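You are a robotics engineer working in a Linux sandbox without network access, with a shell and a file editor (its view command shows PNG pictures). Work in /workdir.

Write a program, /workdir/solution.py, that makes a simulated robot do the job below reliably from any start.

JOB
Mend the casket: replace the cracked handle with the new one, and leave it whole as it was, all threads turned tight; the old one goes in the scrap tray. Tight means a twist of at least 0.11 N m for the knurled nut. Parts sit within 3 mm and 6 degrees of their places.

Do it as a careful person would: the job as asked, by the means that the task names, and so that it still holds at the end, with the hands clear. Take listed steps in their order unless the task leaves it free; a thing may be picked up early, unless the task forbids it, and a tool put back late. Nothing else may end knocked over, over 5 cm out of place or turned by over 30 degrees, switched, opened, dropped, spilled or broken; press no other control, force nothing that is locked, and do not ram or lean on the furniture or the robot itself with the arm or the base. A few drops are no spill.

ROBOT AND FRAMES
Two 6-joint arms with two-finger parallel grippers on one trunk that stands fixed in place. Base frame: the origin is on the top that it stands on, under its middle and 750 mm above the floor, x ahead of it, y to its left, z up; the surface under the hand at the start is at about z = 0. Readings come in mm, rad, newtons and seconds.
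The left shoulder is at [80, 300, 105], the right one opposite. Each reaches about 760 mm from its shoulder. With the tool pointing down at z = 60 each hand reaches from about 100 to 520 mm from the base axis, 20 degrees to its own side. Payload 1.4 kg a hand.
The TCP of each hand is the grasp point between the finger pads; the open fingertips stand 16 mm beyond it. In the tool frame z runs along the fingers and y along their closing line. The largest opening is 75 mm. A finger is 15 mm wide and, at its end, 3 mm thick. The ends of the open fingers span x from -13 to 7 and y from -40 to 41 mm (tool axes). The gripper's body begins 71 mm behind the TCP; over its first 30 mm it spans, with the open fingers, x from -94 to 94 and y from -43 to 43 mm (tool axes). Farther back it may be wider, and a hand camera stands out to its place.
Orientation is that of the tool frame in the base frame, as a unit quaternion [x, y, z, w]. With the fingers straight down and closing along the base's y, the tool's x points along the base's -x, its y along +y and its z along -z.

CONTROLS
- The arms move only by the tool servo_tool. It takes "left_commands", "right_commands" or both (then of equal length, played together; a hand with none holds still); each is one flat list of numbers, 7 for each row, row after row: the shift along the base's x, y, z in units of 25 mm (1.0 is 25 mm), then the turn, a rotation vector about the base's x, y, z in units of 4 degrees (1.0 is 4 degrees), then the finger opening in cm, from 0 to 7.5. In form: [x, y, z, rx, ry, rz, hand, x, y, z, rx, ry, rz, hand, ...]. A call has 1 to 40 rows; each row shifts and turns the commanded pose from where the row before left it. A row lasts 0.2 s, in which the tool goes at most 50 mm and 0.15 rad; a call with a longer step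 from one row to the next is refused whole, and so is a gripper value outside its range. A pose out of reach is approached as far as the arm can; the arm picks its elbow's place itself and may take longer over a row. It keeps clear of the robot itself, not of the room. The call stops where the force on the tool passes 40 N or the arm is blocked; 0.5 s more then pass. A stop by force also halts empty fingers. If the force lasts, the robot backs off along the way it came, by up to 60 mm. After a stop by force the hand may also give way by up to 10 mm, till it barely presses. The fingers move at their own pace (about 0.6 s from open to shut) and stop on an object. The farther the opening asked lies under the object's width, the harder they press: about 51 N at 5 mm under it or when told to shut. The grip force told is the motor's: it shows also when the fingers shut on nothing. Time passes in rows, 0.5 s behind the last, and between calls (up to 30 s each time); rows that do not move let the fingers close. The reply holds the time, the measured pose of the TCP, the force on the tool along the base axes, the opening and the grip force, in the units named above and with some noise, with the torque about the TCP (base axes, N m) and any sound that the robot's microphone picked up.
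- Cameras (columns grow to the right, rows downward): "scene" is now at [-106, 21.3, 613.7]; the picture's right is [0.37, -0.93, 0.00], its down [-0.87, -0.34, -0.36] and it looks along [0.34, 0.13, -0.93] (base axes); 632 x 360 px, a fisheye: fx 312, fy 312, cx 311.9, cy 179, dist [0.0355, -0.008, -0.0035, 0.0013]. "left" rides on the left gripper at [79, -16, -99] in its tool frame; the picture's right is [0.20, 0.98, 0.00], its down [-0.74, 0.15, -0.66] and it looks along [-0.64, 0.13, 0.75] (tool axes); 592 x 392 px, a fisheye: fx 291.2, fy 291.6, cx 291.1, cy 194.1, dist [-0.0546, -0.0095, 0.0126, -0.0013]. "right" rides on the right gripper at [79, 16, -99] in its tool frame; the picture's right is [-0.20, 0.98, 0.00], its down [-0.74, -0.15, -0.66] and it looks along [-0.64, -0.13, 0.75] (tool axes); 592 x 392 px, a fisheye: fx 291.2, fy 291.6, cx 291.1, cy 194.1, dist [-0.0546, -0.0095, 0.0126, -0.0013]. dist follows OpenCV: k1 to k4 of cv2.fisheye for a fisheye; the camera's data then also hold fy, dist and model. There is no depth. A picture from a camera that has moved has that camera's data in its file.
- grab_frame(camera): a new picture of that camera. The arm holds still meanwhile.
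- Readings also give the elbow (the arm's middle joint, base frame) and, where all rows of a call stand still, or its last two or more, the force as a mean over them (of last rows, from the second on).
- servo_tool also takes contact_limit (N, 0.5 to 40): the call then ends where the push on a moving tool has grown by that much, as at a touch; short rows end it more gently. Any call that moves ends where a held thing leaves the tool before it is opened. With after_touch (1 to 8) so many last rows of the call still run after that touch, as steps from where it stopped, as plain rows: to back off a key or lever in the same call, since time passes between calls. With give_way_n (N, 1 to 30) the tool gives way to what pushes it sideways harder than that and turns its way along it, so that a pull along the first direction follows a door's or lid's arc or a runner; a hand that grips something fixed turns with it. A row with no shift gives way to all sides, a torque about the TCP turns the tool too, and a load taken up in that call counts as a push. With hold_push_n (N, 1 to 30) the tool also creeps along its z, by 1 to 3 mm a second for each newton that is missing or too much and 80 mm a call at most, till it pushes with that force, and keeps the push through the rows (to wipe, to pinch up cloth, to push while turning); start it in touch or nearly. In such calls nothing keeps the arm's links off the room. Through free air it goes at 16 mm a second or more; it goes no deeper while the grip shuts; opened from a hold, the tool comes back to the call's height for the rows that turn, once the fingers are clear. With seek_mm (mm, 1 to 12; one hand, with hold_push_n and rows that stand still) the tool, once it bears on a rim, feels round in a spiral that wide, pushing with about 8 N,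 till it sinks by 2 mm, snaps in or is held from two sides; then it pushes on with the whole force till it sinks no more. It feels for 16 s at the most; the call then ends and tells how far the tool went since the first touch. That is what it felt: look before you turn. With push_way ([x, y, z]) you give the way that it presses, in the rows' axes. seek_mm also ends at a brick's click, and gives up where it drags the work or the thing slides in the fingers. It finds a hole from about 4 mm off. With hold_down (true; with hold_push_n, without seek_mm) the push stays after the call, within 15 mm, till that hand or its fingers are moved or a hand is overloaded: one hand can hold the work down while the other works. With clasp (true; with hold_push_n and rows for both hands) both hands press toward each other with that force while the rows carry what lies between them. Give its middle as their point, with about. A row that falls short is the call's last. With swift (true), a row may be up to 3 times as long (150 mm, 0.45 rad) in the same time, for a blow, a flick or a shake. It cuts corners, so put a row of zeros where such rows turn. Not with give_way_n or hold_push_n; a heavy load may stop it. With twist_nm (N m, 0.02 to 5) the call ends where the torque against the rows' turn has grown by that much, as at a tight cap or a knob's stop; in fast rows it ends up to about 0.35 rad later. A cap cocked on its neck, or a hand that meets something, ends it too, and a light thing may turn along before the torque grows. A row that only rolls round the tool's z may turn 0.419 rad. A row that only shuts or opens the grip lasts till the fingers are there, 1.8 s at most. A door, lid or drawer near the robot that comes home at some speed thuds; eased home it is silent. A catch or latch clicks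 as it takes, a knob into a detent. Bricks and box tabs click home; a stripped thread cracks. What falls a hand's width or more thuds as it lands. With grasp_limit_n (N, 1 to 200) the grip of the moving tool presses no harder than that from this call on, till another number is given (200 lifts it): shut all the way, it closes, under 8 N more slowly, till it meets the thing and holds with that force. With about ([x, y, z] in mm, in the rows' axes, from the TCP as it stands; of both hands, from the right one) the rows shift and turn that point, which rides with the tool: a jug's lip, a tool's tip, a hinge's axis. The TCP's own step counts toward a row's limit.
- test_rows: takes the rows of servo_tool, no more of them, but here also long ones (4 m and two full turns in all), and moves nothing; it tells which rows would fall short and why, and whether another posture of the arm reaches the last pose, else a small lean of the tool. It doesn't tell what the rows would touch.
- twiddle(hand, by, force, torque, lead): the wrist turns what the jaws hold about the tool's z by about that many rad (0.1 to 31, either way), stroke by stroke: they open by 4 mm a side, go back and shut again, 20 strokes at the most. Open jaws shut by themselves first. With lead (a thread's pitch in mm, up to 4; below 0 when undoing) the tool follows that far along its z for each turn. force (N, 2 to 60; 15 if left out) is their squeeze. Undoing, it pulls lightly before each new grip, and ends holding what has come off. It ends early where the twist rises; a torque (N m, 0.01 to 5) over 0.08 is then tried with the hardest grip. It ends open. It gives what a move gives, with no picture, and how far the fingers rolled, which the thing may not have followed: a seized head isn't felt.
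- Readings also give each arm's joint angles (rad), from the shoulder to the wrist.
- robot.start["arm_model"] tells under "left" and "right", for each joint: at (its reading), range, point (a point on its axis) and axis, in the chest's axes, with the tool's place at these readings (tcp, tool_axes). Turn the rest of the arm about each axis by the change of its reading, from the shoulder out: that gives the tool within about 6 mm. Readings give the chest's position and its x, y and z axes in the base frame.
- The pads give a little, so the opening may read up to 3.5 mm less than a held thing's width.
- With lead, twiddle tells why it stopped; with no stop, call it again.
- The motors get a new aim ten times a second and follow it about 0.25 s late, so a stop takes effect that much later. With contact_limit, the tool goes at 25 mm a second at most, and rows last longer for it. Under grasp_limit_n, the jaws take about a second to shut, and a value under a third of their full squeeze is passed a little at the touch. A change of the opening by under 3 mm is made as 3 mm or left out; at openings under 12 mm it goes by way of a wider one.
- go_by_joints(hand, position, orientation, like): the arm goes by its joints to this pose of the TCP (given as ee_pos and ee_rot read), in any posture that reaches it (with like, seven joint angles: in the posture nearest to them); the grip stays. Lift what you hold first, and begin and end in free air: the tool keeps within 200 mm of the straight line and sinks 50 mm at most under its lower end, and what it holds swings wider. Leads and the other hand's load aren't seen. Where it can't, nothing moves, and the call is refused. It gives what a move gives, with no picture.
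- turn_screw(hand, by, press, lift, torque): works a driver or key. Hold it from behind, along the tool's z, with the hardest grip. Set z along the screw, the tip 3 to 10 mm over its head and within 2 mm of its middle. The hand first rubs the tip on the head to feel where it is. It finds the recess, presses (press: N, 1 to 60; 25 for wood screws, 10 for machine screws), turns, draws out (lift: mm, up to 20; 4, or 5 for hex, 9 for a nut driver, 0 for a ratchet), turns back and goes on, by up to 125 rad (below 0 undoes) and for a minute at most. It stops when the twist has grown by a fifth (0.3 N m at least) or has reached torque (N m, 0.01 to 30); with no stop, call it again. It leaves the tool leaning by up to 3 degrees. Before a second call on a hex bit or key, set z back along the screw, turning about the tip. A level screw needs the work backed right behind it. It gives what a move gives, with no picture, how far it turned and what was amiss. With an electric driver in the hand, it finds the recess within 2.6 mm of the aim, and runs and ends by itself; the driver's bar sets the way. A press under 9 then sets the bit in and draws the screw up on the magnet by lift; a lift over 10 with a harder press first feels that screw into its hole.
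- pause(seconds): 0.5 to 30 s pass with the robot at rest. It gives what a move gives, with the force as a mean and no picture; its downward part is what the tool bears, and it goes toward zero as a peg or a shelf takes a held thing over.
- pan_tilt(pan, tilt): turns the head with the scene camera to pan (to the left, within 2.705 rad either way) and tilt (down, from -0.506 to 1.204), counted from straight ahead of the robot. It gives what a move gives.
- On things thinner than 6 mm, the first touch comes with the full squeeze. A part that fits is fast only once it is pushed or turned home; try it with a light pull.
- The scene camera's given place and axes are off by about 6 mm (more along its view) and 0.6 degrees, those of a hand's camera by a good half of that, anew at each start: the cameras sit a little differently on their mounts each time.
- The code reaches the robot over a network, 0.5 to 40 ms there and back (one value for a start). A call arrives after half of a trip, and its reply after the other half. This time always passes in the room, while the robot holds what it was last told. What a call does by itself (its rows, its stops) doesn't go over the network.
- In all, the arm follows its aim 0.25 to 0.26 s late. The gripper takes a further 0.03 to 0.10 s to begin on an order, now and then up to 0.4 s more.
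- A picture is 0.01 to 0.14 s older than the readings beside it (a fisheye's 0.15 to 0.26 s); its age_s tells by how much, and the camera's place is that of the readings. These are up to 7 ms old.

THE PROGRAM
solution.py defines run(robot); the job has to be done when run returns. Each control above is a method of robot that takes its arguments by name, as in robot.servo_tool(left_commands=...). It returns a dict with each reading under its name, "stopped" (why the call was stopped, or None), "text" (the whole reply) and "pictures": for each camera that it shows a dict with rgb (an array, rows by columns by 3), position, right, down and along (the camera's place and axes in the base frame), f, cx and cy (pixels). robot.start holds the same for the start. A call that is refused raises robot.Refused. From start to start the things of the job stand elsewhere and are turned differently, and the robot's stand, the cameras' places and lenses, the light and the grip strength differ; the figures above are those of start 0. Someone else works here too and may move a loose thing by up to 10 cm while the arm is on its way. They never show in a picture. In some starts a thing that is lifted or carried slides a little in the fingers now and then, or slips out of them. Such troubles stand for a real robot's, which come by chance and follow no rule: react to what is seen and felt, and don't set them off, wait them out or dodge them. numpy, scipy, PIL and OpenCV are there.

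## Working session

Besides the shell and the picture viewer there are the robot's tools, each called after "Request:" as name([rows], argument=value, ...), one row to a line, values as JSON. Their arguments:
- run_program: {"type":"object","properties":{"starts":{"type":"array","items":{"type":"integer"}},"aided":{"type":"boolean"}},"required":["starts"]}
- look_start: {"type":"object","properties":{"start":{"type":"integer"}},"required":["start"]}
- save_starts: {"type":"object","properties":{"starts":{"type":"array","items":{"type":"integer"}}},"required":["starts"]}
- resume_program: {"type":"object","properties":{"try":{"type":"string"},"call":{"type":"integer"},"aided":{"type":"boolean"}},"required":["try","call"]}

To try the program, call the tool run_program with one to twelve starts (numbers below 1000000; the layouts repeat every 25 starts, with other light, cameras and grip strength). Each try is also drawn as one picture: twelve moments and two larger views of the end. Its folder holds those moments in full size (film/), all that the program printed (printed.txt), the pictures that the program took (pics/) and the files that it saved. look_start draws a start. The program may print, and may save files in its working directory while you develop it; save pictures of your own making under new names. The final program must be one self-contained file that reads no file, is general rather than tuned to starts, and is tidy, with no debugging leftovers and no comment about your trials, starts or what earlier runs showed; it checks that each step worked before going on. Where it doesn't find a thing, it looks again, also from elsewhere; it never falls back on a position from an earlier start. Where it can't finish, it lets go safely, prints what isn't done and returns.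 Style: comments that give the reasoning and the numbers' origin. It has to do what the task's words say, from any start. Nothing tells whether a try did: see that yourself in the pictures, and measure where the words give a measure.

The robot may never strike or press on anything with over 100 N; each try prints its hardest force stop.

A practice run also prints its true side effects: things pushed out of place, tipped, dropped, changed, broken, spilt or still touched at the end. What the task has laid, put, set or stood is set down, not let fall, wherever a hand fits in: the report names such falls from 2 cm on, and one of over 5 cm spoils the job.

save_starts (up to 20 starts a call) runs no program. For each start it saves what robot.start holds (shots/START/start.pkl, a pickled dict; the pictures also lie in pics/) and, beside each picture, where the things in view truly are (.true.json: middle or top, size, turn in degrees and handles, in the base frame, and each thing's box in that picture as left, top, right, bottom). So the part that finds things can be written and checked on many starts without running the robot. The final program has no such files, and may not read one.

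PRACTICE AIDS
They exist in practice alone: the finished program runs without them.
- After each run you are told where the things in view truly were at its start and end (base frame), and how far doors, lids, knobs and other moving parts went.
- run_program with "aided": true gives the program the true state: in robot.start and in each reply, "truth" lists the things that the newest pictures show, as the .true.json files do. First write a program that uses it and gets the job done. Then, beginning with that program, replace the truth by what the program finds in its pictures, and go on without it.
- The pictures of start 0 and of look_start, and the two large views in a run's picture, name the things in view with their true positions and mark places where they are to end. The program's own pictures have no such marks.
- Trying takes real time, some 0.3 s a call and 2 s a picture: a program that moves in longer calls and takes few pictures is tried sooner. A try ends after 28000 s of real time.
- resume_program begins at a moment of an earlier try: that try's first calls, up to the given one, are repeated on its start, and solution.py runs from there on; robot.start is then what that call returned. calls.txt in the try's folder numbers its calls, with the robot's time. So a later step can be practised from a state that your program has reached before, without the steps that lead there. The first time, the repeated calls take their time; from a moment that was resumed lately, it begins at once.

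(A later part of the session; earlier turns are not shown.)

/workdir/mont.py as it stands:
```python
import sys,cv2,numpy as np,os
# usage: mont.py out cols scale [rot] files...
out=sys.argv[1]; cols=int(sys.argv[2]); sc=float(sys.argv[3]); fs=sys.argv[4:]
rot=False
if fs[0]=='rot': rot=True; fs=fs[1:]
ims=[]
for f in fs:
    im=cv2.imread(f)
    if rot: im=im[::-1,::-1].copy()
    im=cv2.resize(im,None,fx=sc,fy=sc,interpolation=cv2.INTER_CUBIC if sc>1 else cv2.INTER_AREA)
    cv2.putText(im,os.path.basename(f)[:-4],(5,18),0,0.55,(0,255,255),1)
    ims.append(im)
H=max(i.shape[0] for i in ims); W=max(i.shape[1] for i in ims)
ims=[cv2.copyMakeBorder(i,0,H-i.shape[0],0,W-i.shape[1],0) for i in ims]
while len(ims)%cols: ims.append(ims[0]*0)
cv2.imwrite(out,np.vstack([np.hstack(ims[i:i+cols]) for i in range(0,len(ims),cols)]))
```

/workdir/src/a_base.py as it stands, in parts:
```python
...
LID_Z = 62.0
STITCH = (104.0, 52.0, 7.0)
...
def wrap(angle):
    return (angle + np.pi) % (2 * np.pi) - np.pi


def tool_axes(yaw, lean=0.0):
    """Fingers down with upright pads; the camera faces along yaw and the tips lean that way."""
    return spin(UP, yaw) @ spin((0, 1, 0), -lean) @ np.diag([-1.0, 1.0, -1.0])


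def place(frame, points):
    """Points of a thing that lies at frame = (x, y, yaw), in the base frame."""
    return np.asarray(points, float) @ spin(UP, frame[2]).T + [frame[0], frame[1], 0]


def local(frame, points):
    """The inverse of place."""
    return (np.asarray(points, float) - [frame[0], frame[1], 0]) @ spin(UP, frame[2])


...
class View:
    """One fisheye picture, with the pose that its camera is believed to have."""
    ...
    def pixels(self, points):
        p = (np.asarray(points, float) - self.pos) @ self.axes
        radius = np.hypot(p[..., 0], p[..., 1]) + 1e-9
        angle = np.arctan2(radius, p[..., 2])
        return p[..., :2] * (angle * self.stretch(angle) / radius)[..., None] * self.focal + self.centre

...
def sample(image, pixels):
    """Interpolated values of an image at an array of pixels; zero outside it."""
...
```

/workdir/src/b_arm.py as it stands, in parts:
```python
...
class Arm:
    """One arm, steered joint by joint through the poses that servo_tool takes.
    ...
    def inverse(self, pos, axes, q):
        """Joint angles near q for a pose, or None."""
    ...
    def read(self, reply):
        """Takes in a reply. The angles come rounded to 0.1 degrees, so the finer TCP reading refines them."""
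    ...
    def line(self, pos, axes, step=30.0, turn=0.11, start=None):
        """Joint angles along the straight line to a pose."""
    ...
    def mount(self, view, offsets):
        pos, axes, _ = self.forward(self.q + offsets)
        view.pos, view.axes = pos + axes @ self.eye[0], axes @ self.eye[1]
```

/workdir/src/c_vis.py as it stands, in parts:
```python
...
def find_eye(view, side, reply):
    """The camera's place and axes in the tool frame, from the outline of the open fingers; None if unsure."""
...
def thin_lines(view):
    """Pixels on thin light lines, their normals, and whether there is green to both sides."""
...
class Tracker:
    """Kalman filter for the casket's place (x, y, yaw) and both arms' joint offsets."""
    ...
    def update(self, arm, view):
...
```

```bash
cd /workdir; cat runs/009_start0/printed.txt
```

```text
[  79.72  -18.44 -101.3 ]
[ 78.94  18.31 -98.6 ]
 5 True 823 [206.17 120.79 -92.91] [ -1.53 -12.43  13.59 -28.12 -24.23  11.97] tcp [  5.56  -5.62 134.79] w 75.0 F [-1.3  3.  -1.1] Mz -0.08 [([201.0, 122.0, 42.0], -92.0, 0), ([205.0, 202.0, 81.0], -92.0, 0)]
-2.6 [ 0.83 -0.4   2.26  1.31  1.59 -1.79]
-2.4 [ 0.83 -0.36  2.23  1.3   1.59 -1.58]
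-2.1999999999999997 [ 0.83 -0.33  2.21  1.28  1.59 -1.39]
-1.9999999999999996 [ 0.81 -0.29  2.19  1.27  1.59 -1.2 ]
-1.7999999999999994 [ 0.79 -0.26  2.17  1.26  1.59 -1.02]
-1.5999999999999992 [ 0.77 -0.23  2.15  1.26  1.59 -0.85]
-1.399999999999999 [ 0.74 -0.21  2.13  1.25  1.59 -0.68]
-1.1999999999999988 [ 0.7  -0.19  2.11  1.25  1.59 -0.51]
-0.9999999999999987 [ 0.67 -0.18  2.1   1.24  1.59 -0.35]
-0.7999999999999985 [ 0.63 -0.17  2.09  1.24  1.59 -0.19]
-0.5999999999999983 [ 0.59 -0.16  2.09  1.24  1.6  -0.02]
-0.39999999999999813 [ 0.55 -0.17  2.09  1.24  1.59  0.14]
-0.19999999999999796 [ 0.51 -0.17  2.1   1.24  1.59  0.3 ]
2.220446049250313e-15 [ 0.47 -0.19  2.11  1.25  1.59  0.46]
0.2000000000000024 [ 0.44 -0.21  2.13  1.25  1.59  0.63]
0.4000000000000026 [ 0.41 -0.23  2.14  1.25  1.59  0.79]
0.6000000000000028 [ 0.38 -0.26  2.16  1.26  1.59  0.97]
0.8000000000000029 [ 0.36 -0.29  2.19  1.27  1.59  1.15]
1.000000000000003 [ 0.35 -0.32  2.21  1.28  1.59  1.33]
1.2000000000000033 [ 0.34 -0.36  2.23  1.3   1.59  1.53]
1.4000000000000035 [ 0.34 -0.4   2.25  1.31  1.59  1.73]
[[-2.58  3.02]
 [-1.54  2.06]
 [ 0.03  3.05]
 [-1.54  1.54]
 [ 0.03  3.11]
 [-2.06  2.06]]
 8 True 521 [206.97 119.58 -92.8 ] [  1.   -10.1    5.4  -30.23 -27.3   11.7 ] tcp [-79.52   1.02 126.86] w 36.0 F [ 2.1 -1.1  1.5] Mz -0.08 [([201.0, 122.0, 42.0], -92.0, 0), ([205.0, 202.0, 81.0], -92.0, 0)]
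 11 True 484 [207.72 119.44 -93.07] [  6.26  22.   -13.84 -25.95 -33.16  20.71] tcp [-76.05   0.31 113.16] w 36.0 F [ 2.8 -1.7  1.4] Mz 0.08 [([201.0, 122.0, 42.0], -92.0, 0), ([205.0, 202.0, 81.0], -92.0, 0)]
 16 True 469 [207.85 119.35 -93.09] [  6.9   21.43 -12.97 -25.47 -31.67  19.87] tcp [-80.09  -0.58 109.44] w 36.0 F [ 2.   0.6 -3.1] Mz -0.06 [([201.0, 122.0, 42.0], -92.0, 0), ([205.0, 202.0, 81.0], -92.0, 0)]
 23 True 478 [207.81 119.37 -93.09] [  9.15  21.58 -12.26 -27.88 -31.67  20.63] tcp [-79.63   0.35  94.12] w 36.0 F [ 1.  -0.3 -2. ] Mz 0.04 [([201.0, 122.0, 42.0], -92.0, 0), ([205.0, 202.0, 81.0], -92.0, 0)]
0 w 23.8 [ 2.7 -2.6 -0.1] [-0.17 -0.06 -0.06] [-73.94  -1.54  94.19] [([201.0, 122.0, 42.0], -92.0, 0), ([205.0, 202.0, 82.0], 67.0, 0)]
   back [-79.86  -1.46  93.66] [([205.0, 202.0, 82.0], 66.0, 0)]
1 w 24.0 [ 3.1 -2.8  0.1] [-0.11  0.02 -0.07] [-74.7   -1.24  93.95] [([201.0, 122.0, 42.0], -92.0, 0), ([205.0, 202.0, 82.0], -137.0, 0)]
   back [-78.43  -0.89  95.17] [([205.0, 202.0, 82.0], -138.0, 0)]
2 w 24.1 [ 3.9 -2.8  0.5] [-0.06 -0.04 -0.08] [-75.94  -0.56  95.54] [([201.0, 123.0, 42.0], -92.0, 0), ([205.0, 202.0, 83.0], 23.0, 0)]
   back [-79.26  -1.1   95.05] [([205.0, 202.0, 83.0], 23.0, 0)]
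3 w 23.8 [ 3.2 -4.1  0.3] [ 0.08 -0.07 -0.11] [-75.64  -0.86  95.3 ] [([201.0, 123.0, 42.0], -92.0, 0), ([205.0, 203.0, 83.0], -175.0, 0)]
turned 39 True 562 [208.77 118.48 -93.21] [  4.16   6.33  -4.38 -36.4  -31.21   6.48] tcp [-77.69  -1.8   95.66] w 23.8 F [ 2.9 -4.4 -0.1] Mz -0.1 [([201.0, 123.0, 42.0], -92.0, 0), ([205.0, 203.0, 83.0], -175.0, 0)]
   back [-78.91  -1.21  95.44] [([205.0, 203.0, 83.0], -175.0, 0)]
4 w 23.8 [ 3.6 -3.5  1.2] [ 0.   -0.07 -0.1 ] [-78.69  -1.08  95.76] [([200.0, 123.0, 42.0], -92.0, 0), ([205.0, 203.0, 84.0], -17.0, 0)]
   back [-78.97  -0.74  95.69] [([205.0, 203.0, 84.0], -16.0, 0)]
5 w 24.1 [ 4.  -3.1  0.2] [ 0.07 -0.08 -0.09] [-78.44  -0.97  95.88] [([200.0, 123.0, 42.0], -92.0, 0), ([205.0, 203.0, 84.0], 144.0, 0)]
   back [-79.35   0.06  97.14] [([205.0, 203.0, 84.0], 144.0, 0)]
6 w 23.8 [ 2.3 -2.1  1.2] [-0.15 -0.18 -0.11] [-77.75  -1.3   97.12] [([200.0, 123.0, 42.0], -92.0, 0), ([205.0, 203.0, 85.0], -55.0, 0)]
   back [-78.21   1.82  97.47] [([205.0, 203.0, 85.0], -55.0, 0)]
7 w 24.0 [ 2.7 -3.2  1.3] [ 0.   -0.03 -0.09] [-78.43  -0.99  97.45] [([201.0, 123.0, 42.0], -92.0, 0), ([205.0, 203.0, 85.0], 102.0, 0)]
turned 57 True 586 [208.65 118.49 -93.14] [  4.28   6.88  -5.09 -34.39 -30.43   7.33] tcp [-78.71  -0.93  97.5 ] w 24.0 F [ 3.  -3.4  0.4] Mz -0.04 [([201.0, 123.0, 42.0], -92.0, 0), ([205.0, 203.0, 85.0], 103.0, 0)]
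   back [-78.16  -0.02  98.92] [([205.0, 203.0, 85.0], 103.0, 0)]
8 w 24.1 [ 3.  -3.3  0.7] [-0.03 -0.15 -0.08] [-79.52  -0.18  99.02] [([200.0, 123.0, 42.0], -92.0, 0), ([205.0, 203.0, 85.0], -98.0, 0)]
   back [-79.66  -0.49  98.55] [([205.0, 203.0, 85.0], -98.0, 0)]
9 w 23.8 [ 2.1 -4.3  1.5] [ 0.   -0.07 -0.06] [-78.73  -0.92  98.69] [([201.0, 123.0, 42.0], -92.0, 0), ([205.0, 203.0, 86.0], 64.0, 0)]
   back [-79.87   0.02  98.39] [([205.0, 203.0, 86.0], 64.0, 0)]
10 w 24.0 [ 3.1 -2.7 -0.3] [-0.02 -0.12 -0.12] [-78.46  -0.89  98.31] [([201.0, 123.0, 42.0], -92.0, 0), ([205.0, 203.0, 86.0], -138.0, 0)]
   back [-80.07   0.63  99.56] [([205.0, 203.0, 86.0], -137.0, 0)]
11 w 24.1 [ 1.7 -2.3  2.1] [ 0.02 -0.16 -0.06] [-77.95  -0.86  99.63] [([201.0, 123.0, 42.0], -92.0, 0), ([205.0, 203.0, 87.0], 22.0, 0)]
turned 75 True 553 [208.61 118.53 -93.11] [  5.47   5.66  -4.16 -33.96 -27.54  10.83] tcp [-78.16  -1.04  99.64] w 24.1 F [ 2.5 -2.1  0.7] Mz -0.11 [([201.0, 123.0, 42.0], -92.0, 0), ([205.0, 203.0, 87.0], 23.0, 0)]
   back [-79.37  -1.61  98.47] [([205.0, 203.0, 87.0], 23.0, 0)]
12 w 23.6 [ 2.8 -1.3 -0.1] [-0.1   0.1  -0.08] [-79.44  -0.67  98.51] [([200.0, 123.0, 42.0], -92.0, 0), ([205.0, 203.0, 87.0], -176.0, 0)]
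   back [-77.89  -0.86 100.72] [([205.0, 203.0, 87.0], -176.0, 0)]
13 w 23.8 [ 3.1 -1.7  0.4] [ 0.06 -0.06 -0.05] [-80.45  -0.46 100.98] [([200.0, 123.0, 42.0], -92.0, 0), ([204.0, 203.0, 88.0], -17.0, 1)]
   back [-78.98  -0.14  99.93] [([204.0, 203.0, 87.0], -16.0, 0)]
14 w 24.0 [ 3.6 -1.8  1.5] [-0.04 -0.01 -0.05] [-79.78  -0.62 100.38] [([200.0, 123.0, 42.0], -92.0, 0), ([205.0, 203.0, 88.0], 144.0, 1)]
   back [-78.65  -0.61 101.  ] [([205.0, 203.0, 87.0], 144.0, 0)]
15 w 23.6 [ 3.2 -2.9  2.1] [ 0.04 -0.02 -0.03] [-80.11  -0.95 100.91] [([200.0, 123.0, 42.0], -92.0, 0), ([205.0, 203.0, 88.0], -53.0, 1)]
turned 93 True 550 [208.81 118.55 -93.  ] [  5.91   5.33  -5.4  -34.15 -28.75  11.63] tcp [-79.74  -0.54 101.3 ] w 23.6 F [ 3.  -2.3  2.3] Mz -0.04 [([200.0, 123.0, 42.0], -92.0, 0), ([205.0, 203.0, 88.0], -53.0, 1)]
   back [-78.49  -0.54 100.79] [([205.0, 203.0, 87.0], -53.0, 0)]
16 w 24.0 [ 3.4 -0.7  1.7] [-0.09 -0.04 -0.07] [-79.66  -0.18 101.4 ] [([200.0, 123.0, 42.0], -92.0, 0), ([205.0, 203.0, 88.0], 106.0, 0)]
   back [-79.25  -0.7  100.82] [([205.0, 203.0, 87.0], 107.0, 0)]
17 w 24.0 [ 3.3 -1.8  1. ] [-0.04 -0.1  -0.06] [-79.    -0.69 101.12] [([200.0, 123.0, 42.0], -92.0, 0), ([205.0, 203.0, 89.0], -94.0, 0)]
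   back [-80.57  -1.25 100.72] [([205.0, 203.0, 87.0], -93.0, 0)]
18 w 23.6 [ 2.6 -2.1  0.9] [ 0.01 -0.02 -0.07] [-78.4   -1.2  101.89] [([200.0, 123.0, 42.0], -92.0, 0), ([205.0, 203.0, 89.0], 67.0, 1)]
   back [-80.14  -0.81 102.05] [([204.0, 203.0, 87.0], 67.0, 0)]
19 w 24.1 [ 2.6 -2.6  2.3] [ 0.02 -0.01 -0.05] [-78.88  -1.13 102.74] [([200.0, 123.0, 42.0], -92.0, 0), ([205.0, 204.0, 89.0], -133.0, 0)]
turned 111 True 542 [208.47 118.6  -92.84] [  5.76   5.64  -5.23 -33.95 -28.57  11.97] tcp [-78.8   -0.47 102.55] w 24.1 F [ 1.4 -2.1  1.4] Mz -0.03 [([200.0, 123.0, 42.0], -92.0, 0), ([205.0, 203.0, 89.0], -132.0, 0)]
   back [-81.12  -0.49 103.4 ] [([205.0, 203.0, 87.0], -132.0, 0)]
20 w 24.0 [ 1.9 -2.   0.9] [-0.07  0.   -0.07] [-78.21  -1.96 104.15] [([200.0, 123.0, 42.0], -92.0, 0), ([204.0, 204.0, 89.0], 29.0, 0)]
   back [-81.75   0.53 103.37] [([204.0, 203.0, 87.0], 30.0, 0)]
21 w 23.6 [ 3.2 -1.7  1.4] [-0.1  -0.01 -0.03] [-78.12  -1.84 103.2 ] [([200.0, 123.0, 42.0], -92.0, 0), ([204.0, 204.0, 88.0], -171.0, 0)]
   back [-80.83   0.41 104.78] [([204.0, 203.0, 87.0], -171.0, 0)]
 123 True 535 [208.79 118.69 -93.09] [  3.82  24.59 -13.57 -25.84 -18.59  10.27] tcp [-81.99   1.55 104.22] w 32.6 F [ 3.9 -0.9  1.8] Mz 0.06 [([200.0, 123.0, 42.0], -92.0, 0), ([204.0, 203.0, 87.0], -171.0, 0)]
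servo_tool 100 256.12469959259033
pause 11 11.213508129119873
grab_frame 11 11.073510646820068
```

```bash
cd /workdir && cat > dev.py <<'E'
import pickle, json, sys, types, glob
src=''.join(open('/workdir/src/'+f).read() for f in sorted(__import__('os').listdir('/workdir/src')) if f[0] in 'abcdefgh' and f.endswith('.py'))
exec(compile(src,'sol','exec'))
np.set_printoptions(precision=2, suppress=True, linewidth=200)
class Fake:
    def __init__(s,start): s.start=start
def load(run):
    return pickle.load(open(glob.glob(f'/workdir/runs/{run}*/log.pkl')[0],'rb'))
def frames(log, side='left'):
    last=log[0][2]
    for i,(n,kw,r) in enumerate(log):
        if n=='grab_frame':
            if kw['camera']==side: yield i,last,r['pictures'][side]
        else: last=r
def stitch_pts(n=400):
    a,b,r=STITCH; t=np.linspace(-1,1,n//4)
    return np.vstack([np.c_[t*(a-r),t*0+s*b,t*0+LID_Z] for s in (1,-1)]+[np.c_[t*0+s*a,t*(b-r),t*0+LID_Z] for s in (1,-1)])
def draw(view,pts,sc=2,col=(255,0,255),im=None):
    if im is None: im=cv2.resize(view.rgb[...,::-1].astype(np.uint8),None,fx=sc,fy=sc,interpolation=cv2.INTER_CUBIC)
    for p in view.pixels(pts).reshape(-1,2):
        cv2.circle(im,(int(round((p[0]+.5)*sc-.5)),int(round((p[1]+.5)*sc-.5))),1,col,-1)
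    return im
E
cat > an10.py <<'E'
from dev import *
log=load('009'); st=log[0][2]; rb=Fake(st)
arms=[Arm(rb,s) for s in ('left','right')]; a=arms[0]
a.eye=find_eye(View(st['pictures']['left']),'left',st)
T=Tracker(arms,[202,122,np.radians(-92)])
ims=[]
for k,(i,rep,pic) in enumerate(frames(log)):
    a.read(rep); v=View(pic); T.update(a,v); print(i,T.quality,a.offsets*1e3)
    if k in (1,2,4,5): ims.append(draw(v,place(T.casket,stitch_pts(120)),1.5))
cv2.imwrite('pics/a.png',np.vstack([np.hstack(ims[:2]),np.hstack(ims[2:])]))
E
python3 an10.py
```

```text
4 (823, 0.16958078834446708) [ -1.53 -12.43  13.59 -28.12 -24.23  11.97]
7 (521, 0.18663322547833977) [  1.   -10.1    5.4  -30.23 -27.3   11.7 ]
10 (484, 0.16886376778789539) [  6.26  22.   -13.84 -25.95 -33.16  20.71]
15 (469, 0.21240312670715691) [  6.9   21.43 -12.97 -25.47 -31.67  19.87]
22 (478, 0.22159138642400786) [  9.15  21.58 -12.26 -27.88 -31.67  20.63]
38 (562, 0.1511769442538355) [  0.88   4.65  -3.27 -35.66 -31.27   1.98]
56 (586, 0.15363030785480958) [  0.99   5.37  -4.12 -33.79 -30.21   2.12]
74 (553, 0.1656951159753389) [  2.25   4.51  -3.29 -33.36 -27.91   5.82]
92 (550, 0.16435421479290555) [  3.25   4.04  -4.47 -33.73 -28.99   5.58]
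110 (542, 0.14589856669764437) [  3.49   6.16  -5.67 -35.3  -27.68   3.49]
122 (534, 0.3092421893363258) [  1.95  23.36 -12.66 -25.34 -18.56   4.69]
```

View /workdir/pics/a.png

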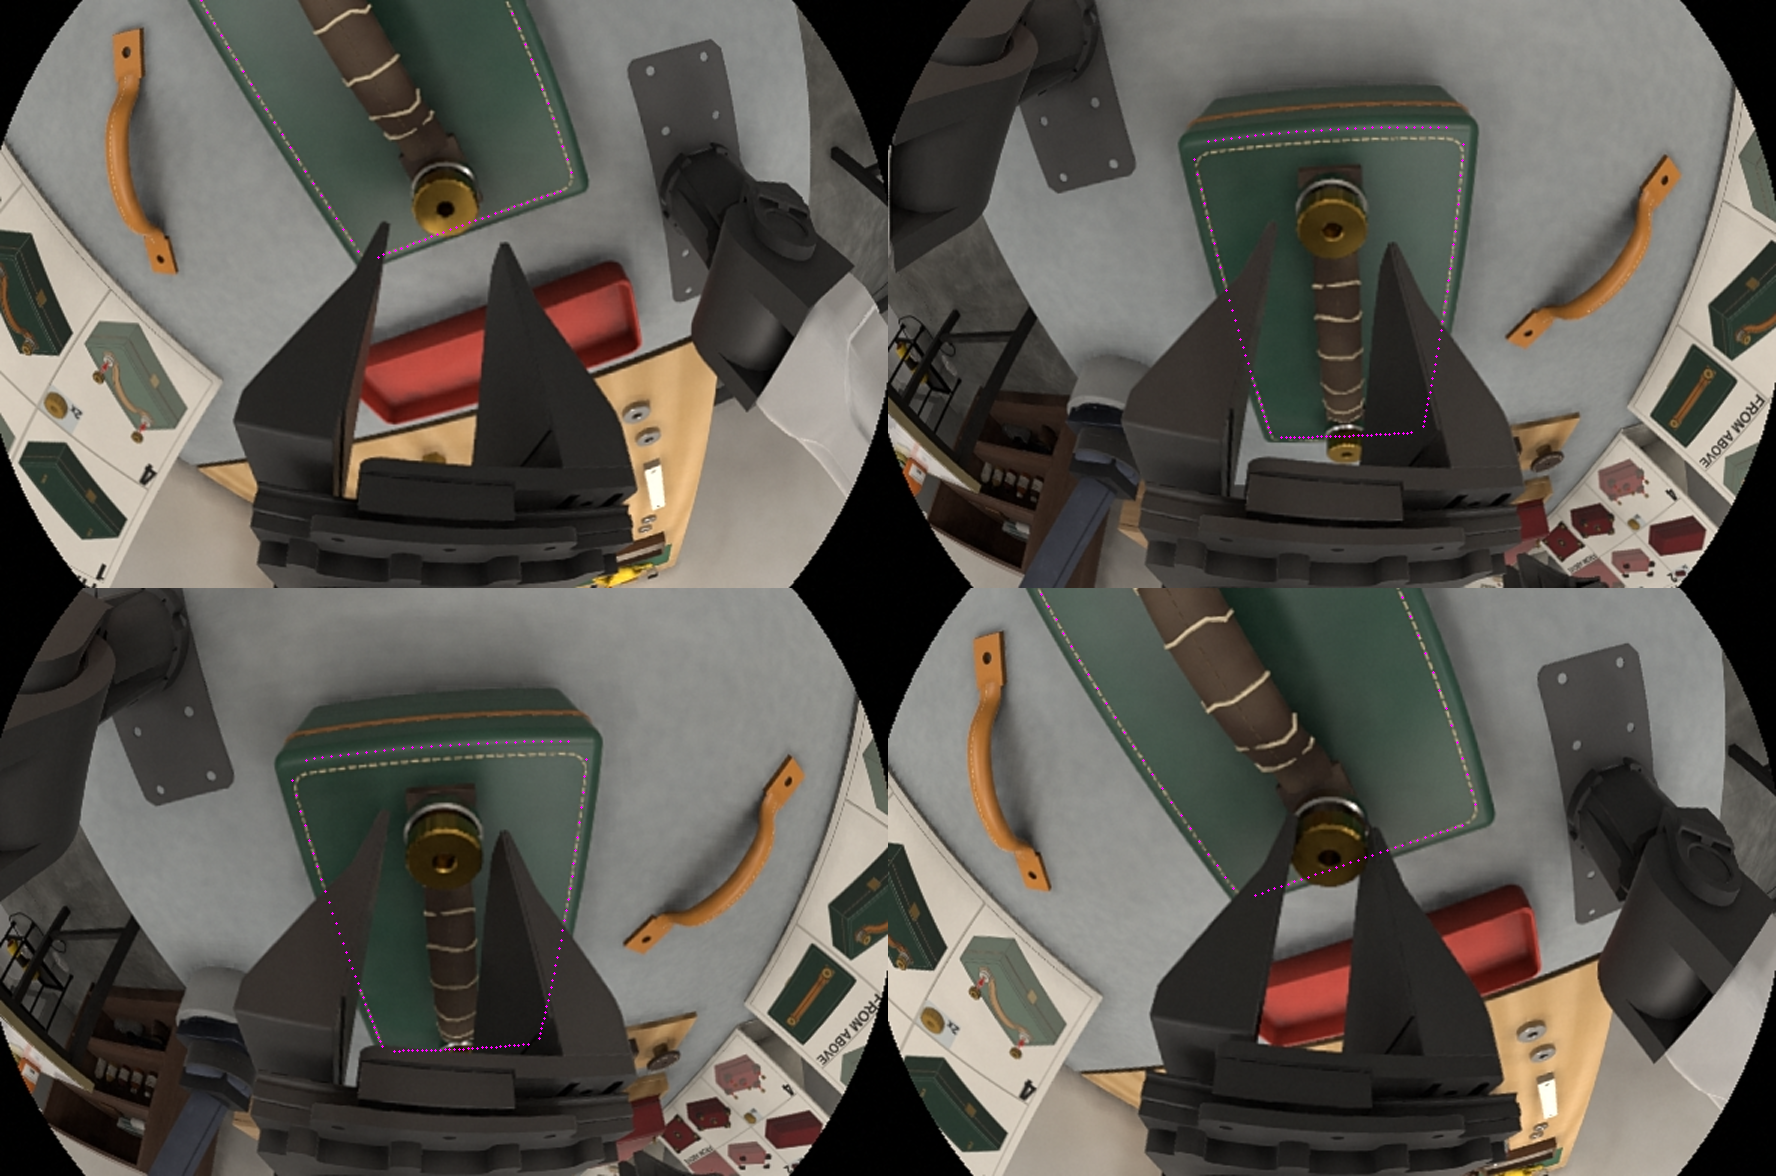

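```bash
cd /workdir && cat > an11.py <<'E'
from dev import *
log=load('009'); 
fr=list(frames(log))
ims=[]
pics=[fr[3][2],fr[0][2]]+[pickle.load(open(f'shots/{s}/start.pkl','rb'))['pictures']['left'] for s in (1,5,10,16,18,22,7)]
for pic in pics:
    v=View(pic)
    px,n,green=thin_lines(v)
    col=cv2.GaussianBlur(v.rgb,(0,0),0.7)
    side=(sample(col,px+3*n)+sample(col,px-3*n))/2
    d=sample(col,px)-side
    im=v.rgb[...,::-1].astype(np.uint8).copy()
    warm=(d[:,0]-d[:,2]>0.22*d[:,0])&(d[:,1]>0.35*d[:,0])&(d[:,0]>8)
    for p,g,w in zip(px,green,warm):
        if g: im[int(round(p[1])),int(round(p[0]))]=(255,0,255) if w else (255,255,0)
    ims.append(im)
    h=np.histogram(((d[:,0]-d[:,2])/d[:,0])[green],bins=np.arange(-.2,1.01,.1))[0]; print(h, np.percentile(d[green&warm,0],[10,50,90]) if (green&warm).any() else 0)
cv2.imwrite('pics/a.png',np.vstack([np.hstack(ims[i:i+3]) for i in (0,3,6)]))
E
python3 an11.py
```

```text
[  5  39  40 189  31 233 211  84  41  24  14  18] [12.25 32.52 51.93]
[ 21  37  15   2  17 308 273 123  52  17   8   4] [12.02 29.17 45.58]
[ 35  30  25  22  23 149 118  72  46  20  21  41] [10.09 23.37 31.69]
[  9  28  76  46  26  43 150  75  29  14   9   1] [10.41 22.5  39.61]
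[ 16  25  41   4  11  34 180  73   6   4   3   1] [11.47 25.56 33.87]
[  6  22  21   9  24 270 412 126  29  11   9   2] [11.87 25.1  40.58]
[ 54  76  83  61  63 187 191  77  46  29  36  75] [11.08 25.59 34.65]
[ 51  78  71  27  25 144 145  50  22   8   6  11] [12.83 26.58 39.83]
[ 28  36  25  15  10  81 130  74  27  14   0   0] [14.67 31.09 43.77]
```

View /workdir/pics/a.png

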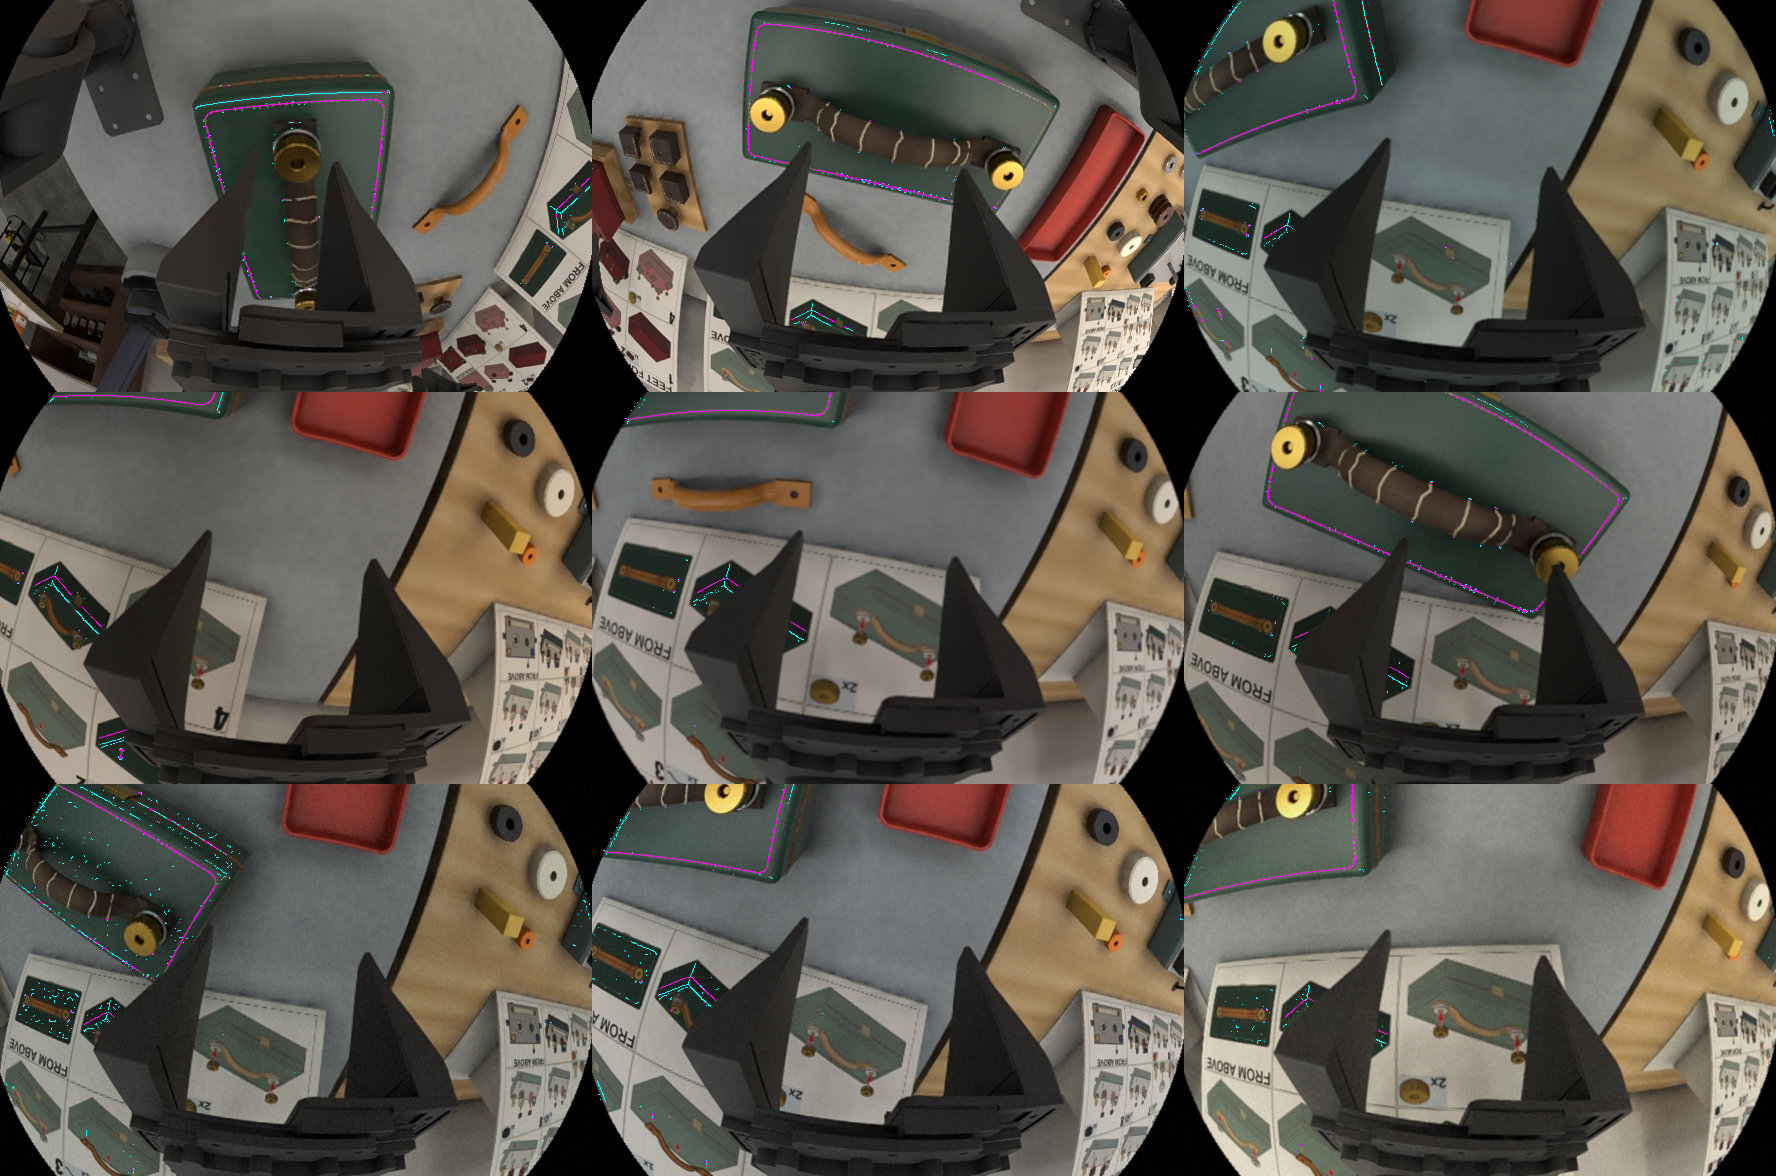

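```bash
cd /workdir && cat > an12.py <<'E'
from dev import *
st=pickle.load(open('shots/0/start.pkl','rb')); rb=Fake(st)
L,R=[Arm(rb,s) for s in ('left','right')]
def ik(a,p,ax):
    b=a.points[0]; az=np.arctan2(p[1]-b[1],p[0]-b[0])
    yaw=np.arctan2(-ax[1,0],-ax[0,0])
    q=a.inverse(p,ax,np.array([az,0.3,1.5,1.3,1.56,np.clip(wrap(yaw-az),-2,2)])*[SG,1,1,1,1,1])
    if q is None: return -9,None
    return np.minimum(q-a.limits[:,0],a.limits[:,1]-q).min(),q
print(L.hinges,L.points)
SG=-1 if L.hinges[0][2]<0 else 1
for z in (22,85,105,125,150):
  for lean in (0,10,20,30):
    out=[]
    for ry in (0,0.5,1.0,1.5,1.9):
        rs=[r for r in range(100,640,10) if ik(L,np.array([60+r,300,z]),tool_axes(ry,np.radians(lean)))[0]>0.05]
        out.append((min(rs),max(rs)) if rs else None)
    print(z,lean,out)
E
python3 an12.py; python3 mont.py pics/a.png 3 0.9 shots/{23,16,7,3,10,9}/pics/000_scene.png
```

```text
[[ 0.    0.   -1.  ]
 [ 0.01  1.    0.  ]
 [ 0.01  1.    0.  ]
 [ 0.01  1.    0.  ]
 [ 1.   -0.01 -0.  ]
 [ 0.    0.01  1.  ]] [[ 60.  300.   64.2]
 [ 80.  299.8 105.1]
 [190.2 298.8 345. ]
 [442.1 296.6 357.4]
 [481.3 296.3 283.2]
 [441.6 296.2 248.1]]
22 0 [(100, 460), (100, 460), (100, 480), (100, 500), (100, 510)]
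22 10 [(100, 500), (100, 500), (100, 500), (100, 500), (100, 490)]
22 20 [(100, 550), (100, 540), (100, 530), (100, 500), (170, 470)]
22 30 [(100, 590), (100, 580), (100, 550), (100, 500), None]
85 0 [(100, 410), (100, 420), (100, 430), (100, 450), (100, 470)]
85 10 [(100, 470), (100, 470), (100, 470), (100, 450), (100, 440)]
85 20 [(100, 520), (100, 520), (100, 500), (100, 460), (170, 400)]
85 30 [(100, 570), (100, 560), (100, 530), (120, 450), None]
105 0 [(100, 390), (100, 400), (100, 410), (100, 430), (110, 450)]
105 10 [(100, 460), (100, 460), (100, 450), (100, 430), (120, 410)]
105 20 [(100, 510), (100, 510), (100, 480), (120, 430), (170, 370)]
105 30 [(100, 560), (100, 550), (100, 520), (140, 430), None]
125 0 [(100, 360), (100, 370), (100, 380), (120, 400), (140, 420)]
125 10 [(100, 440), (100, 440), (100, 430), (120, 410), (160, 380)]
125 20 [(100, 500), (100, 490), (100, 470), (140, 410), (220, 300)]
125 30 [(100, 550), (100, 540), (120, 500), (180, 400), None]
150 0 [(130, 320), (140, 320), (150, 330), (170, 350), (190, 370)]
150 10 [(100, 420), (110, 410), (130, 390), (170, 360), (250, 280)]
150 20 [(100, 480), (100, 470), (130, 440), (200, 350), None]
150 30 [(100, 530), (100, 520), (140, 480), (240, 330), None]
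```

View /workdir/pics/a.png

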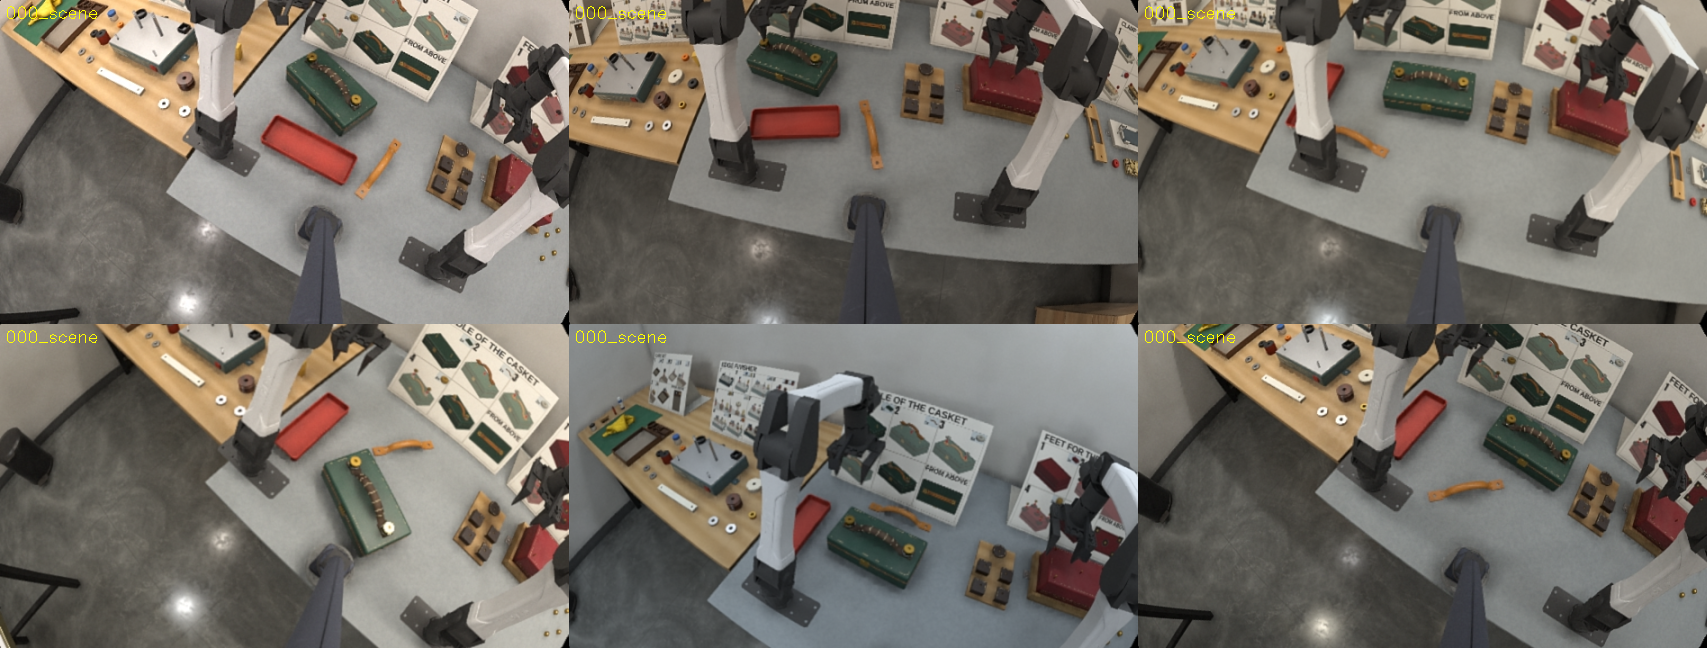

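```bash
cd /workdir && cat > an13.py <<'E'
from dev import *
def things(s,cam): return json.load(open(f'shots/{s}/pics/000_{cam}.true.json'))['things']
def lc(c): 
    c=np.log(c+4.0); return np.array([c[...,0]-c[...,1],c[...,1]-c[...,2],c[...,1]]).T
for s in range(25):
    st=pickle.load(open(f'shots/{s}/start.pkl','rb')); v=View(st['pictures']['scene'])
    T={t['name']:t for t in things(s,'scene') if 'centre' in t}
    fr=lambda n:[*T[n]['centre'][:2],np.radians(T[n]['yaw'])]
    out=[]
    g=np.mgrid[0:480:10,-300:350:10].reshape(2,-1).T
    tab=np.median(lc(sample(v.rgb,v.pixels(np.c_[g,0*g[:,0]]))),0)
    for n,p in [('green casket',[[x,y,62] for x in (-60,0,60) for y in (-35,35)]),('new handle',[[x,0,27-x*x/300] for x in range(-40,41,10)]),('scrap tray',[[x,0,10] for x in range(-80,81,20)]),('red box bag',[[x,y,100] for x in (-60,0,60) for y in (-35,35)]),('peg board',[[x,y,12] for x in (-50,50) for y in (-85,85)]),('cracked handle',[[x,0,90-x*x/300] for x in range(-40,41,5)])]:
        if n in T: out.append(np.median(lc(sample(v.rgb,v.pixels(place(fr(n),p)))),0)-tab)
        else: out.append(np.zeros(3))
    print(s,tab,*out)
E
python3 an13.py
```

```text
0 [-0.1  -0.03  4.66] [-0.17  0.12 -0.4 ] [ 0.4   0.54 -0.1 ] [0.04 0.03 0.04] [ 0.77 -0.03 -0.85] [ 0.14  0.19 -0.11] [ 0.19  0.18 -0.7 ]
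1 [-0.01  0.02  4.72] [-0.29  0.16 -0.44] [0.38 0.5  0.01] [ 0.11  0.03 -0.38] [ 0.36  0.01 -0.72] [ 0.19  0.25 -0.08] [ 0.18  0.17 -0.46]
2 [-0.01  0.03  4.57] [-0.26  0.13 -0.48] [ 0.26  0.26 -0.21] [ 0.09  0.07 -0.45] [ 0.39  0.01 -0.86] [ 0.01  0.01 -0.05] [ 0.14  0.16 -0.53]
3 [0.01 0.05 5.06] [-0.11  0.09 -0.26] [ 0.16  0.16 -0.05] [ 0.47  0.1  -0.65] [ 0.04  0.01 -1.03] [ 0.02  0.01 -0.09] [-0.11  0.08 -0.26]
4 [-0.02  0.02  4.56] [-0.15  0.14 -0.2 ] [0.06 0.04 0.29] [ 0.22  0.02 -0.08] [ 0.4   0.   -0.46] [0.04 0.05 0.17] [-0.17  0.16 -0.8 ]
5 [-0.02  0.04  4.78] [-0.22  0.15 -0.46] [ 0.38  0.49 -0.1 ] [ 0.79  0.13 -0.89] [ 0.65 -0.02 -0.86] [ 0.19  0.27 -0.15] [ 0.2   0.19 -0.6 ]
6 [-0.03 -0.02  4.75] [-0.29  0.15 -0.49] [ 0.36  0.48 -0.15] [ 0.27  0.02 -0.34] [ 0.43  0.01 -0.84] [ 0.09  0.12 -0.09] [ 0.2   0.18 -0.69]
7 [0.01 0.06 4.91] [-0.23  0.15 -0.43] [ 0.42  0.62 -0.19] [0.03 0.01 0.19] [ 0.77 -0.   -0.9 ] [0.12 0.19 0.05] [ 0.19  0.2  -0.67]
8 [0.01 0.02 5.11] [-0.22  0.13 -0.44] [ 0.3   0.38 -0.24] [ 0.55  0.07 -0.66] [ 0.42  0.   -0.83] [ 0.13  0.15 -0.15] [ 0.18  0.18 -0.68]
9 [-0.02  0.02  4.75] [-0.27  0.14 -0.47] [0.4  0.55 0.01] [ 0.61  0.09 -0.37] [ 0.68  0.   -0.8 ] [ 0.12  0.16 -0.15] [ 0.18  0.17 -0.51]
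10 [-0.08 -0.04  4.59] [-0.24  0.12 -0.39] [ 0.03  0.01 -0.23] [ 0.07  0.02 -0.31] [ 0.4  -0.02 -0.79] [ 0.05  0.01 -0.29] [-0.27  0.13 -0.37]
11 [-0.01  0.02  5.08] [-0.16  0.15 -0.49] [ 0.2   0.2  -0.17] [ 0.42  0.04 -0.33] [ 0.68 -0.03 -0.76] [ 0.14  0.19 -0.14] [ 0.11  0.19 -0.9 ]
12 [0.02 0.06 4.84] [-0.26  0.13 -0.44] [ 0.42  0.68 -0.09] [ 0.84  0.11 -0.59] [ 0.56  0.01 -0.8 ] [ 0.22  0.32 -0.17] [ 0.19  0.19 -0.64]
13 [-0.03  0.    5.08] [-0.16  0.09 -0.28] [ 0.3   0.39 -0.06] [ 0.52  0.05 -0.53] [ 0.37  0.01 -0.9 ] [ 0.05  0.05 -0.12] [ 0.18  0.17 -0.48]
14 [-0.    0.01  4.87] [-0.2   0.13 -0.56] [ 0.   -0.01  0.02] [ 0.06  0.01 -0.4 ] [ 0.69 -0.03 -0.67] [ 0.11  0.1  -0.29] [-0.2   0.16 -1.01]
15 [-0.07 -0.04  4.92] [-0.24  0.15 -0.59] [ 0.38  0.49 -0.14] [ 0.06  0.01 -0.4 ] [ 0.39  0.01 -0.76] [ 0.16  0.21 -0.11] [ 0.19  0.18 -0.6 ]
16 [0.01 0.04 4.71] [-0.23  0.16 -0.47] [ 0.35  0.46 -0.17] [ 0.21  0.03 -0.53] [ 0.82 -0.03 -0.88] [ 0.21  0.28 -0.17] [ 0.16  0.2  -0.75]
17 [-0.02  0.01  4.76] [-0.23  0.12 -0.4 ] [0.2  0.19 0.03] [ 0.59  0.06 -0.56] [ 0.13 -0.01 -0.85] [ 0.06  0.02 -0.48] [ 0.02  0.14 -0.52]
18 [ 0.   -0.01  4.83] [-0.29  0.15 -0.61] [ 0.42  0.63 -0.1 ] [ 0.5   0.02 -0.49] [ 0.34  0.02 -0.79] [ 0.14  0.17 -0.23] [ 0.2   0.18 -0.57]
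19 [-0.07 -0.02  4.73] [-0.19  0.1  -0.35] [ 0.37  0.48 -0.03] [ 0.32  0.03 -0.35] [ 0.36  0.02 -0.7 ] [ 0.11  0.13 -0.19] [ 0.18  0.17 -0.5 ]
20 [-0.05 -0.03  4.84] [-0.2   0.11 -0.38] [ 0.02  0.01 -0.14] [ 0.09  0.09 -0.38] [ 0.04  0.03 -0.54] [ 0.1   0.12 -0.07] [ 0.2   0.17 -0.58]
21 [-0.07 -0.03  4.85] [-0.29  0.14 -0.52] [ 0.41  0.6  -0.02] [ 0.82  0.1  -0.62] [0. 0. 0.] [ 0.13  0.12 -0.34] [ 0.16  0.17 -0.52]
22 [0.08 0.08 4.8 ] [-0.16  0.1  -0.55] [ 0.34  0.44 -0.1 ] [ 0.54  0.08 -0.6 ] [ 0.06  0.03 -0.78] [ 0.    0.   -0.03] [-0.27  0.15 -0.52]
23 [0.01 0.03 4.98] [-0.28  0.15 -0.52] [ 0.39  0.62 -0.01] [0. 0. 0.] [ 0.05  0.   -0.09] [ 0.04  0.04 -0.52] [ 0.07  0.16 -0.58]
24 [-0.02 -0.01  4.79] [-0.24  0.12 -0.44] [ 0.43  0.66 -0.07] [ 0.76  0.09 -0.63] [ 0.39  0.01 -0.84] [ 0.23  0.31 -0.27] [ 0.19  0.18 -0.53]
```

```bash
cd /workdir && mkdir -p old && cp src/*.py old/ && rm src/x*.py && grep -n -i -A12 "test_rows" old/*.py runs/00[34]*/solution.py | head -60; grep -i -B1 -A8 "row" runs/003_start0/printed.txt | head -60
```

```text
left_elbow: [190.9, 299.1, 345.0]
left hand out of reach, approached as far as the arm can: row 2 (row 2: joint 4 at its end (1 is at the shoulder); short by 20.0 mm and 0.0 rad)
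right_ee_pos: [398.3, -293.7, 124.8]
right_ee_rot: [0.0, 1.0, 0.005, -0.004]
right_ft_force: [-1.1, -0.1, 1.0]
right_moment: [-0.04, 0.0, -0.03]
right_gripper_width: 75.0
right_grip_force: 0.2
right_joint angles: [0.012, 0.442, 0.0, 1.286, 1.422, 1.56, 0.012]
right_elbow: [192.8, -298.0, 344.2]
```

```bash
cd /workdir && cat > an14.py <<'E'
from dev import *
log=load('009'); st=log[0][2]; rb=Fake(st)
arms=[Arm(rb,s) for s in ('left','right')]; a=arms[0]
a.eye=find_eye(View(st['pictures']['left']),'left',st)
a.offsets=np.array([-2,-8,6,-30,-26,11])*1e-3
ims=[]
def ortho(v,frame,z,hx=110,hy=40,sc=6):
    g=np.mgrid[-hy:hy:1/sc,-hx:hx:1/sc]
    P=place(frame,np.dstack([g[1],g[0],0*g[0]+z]))
    im=np.clip(sample(v.rgb,v.pixels(P))*1.3,0,255)[...,::-1].astype(np.uint8).copy()
    for x in range(-100,101,10): cv2.line(im,((x+hx)*sc,0),((x+hx)*sc,10 if x%50 else 25),(0,255,255),1)
    return im
for k,(i,rep,pic) in enumerate(frames(log)):
    a.read(rep); v=View(pic); a.mount(v,a.offsets)
    if k in (1,2,5): ims.append(ortho(v,[392,106,np.radians(55)],5)); print(local([392,106,np.radians(55)],v.pos))
cv2.imwrite('pics/a.png',np.vstack(ims))
E
python3 an14.py
```

```text
[-106.86  187.57  227.87]
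[ 44.76 241.96 215.08]
[-108.61  191.75  197.52]
```

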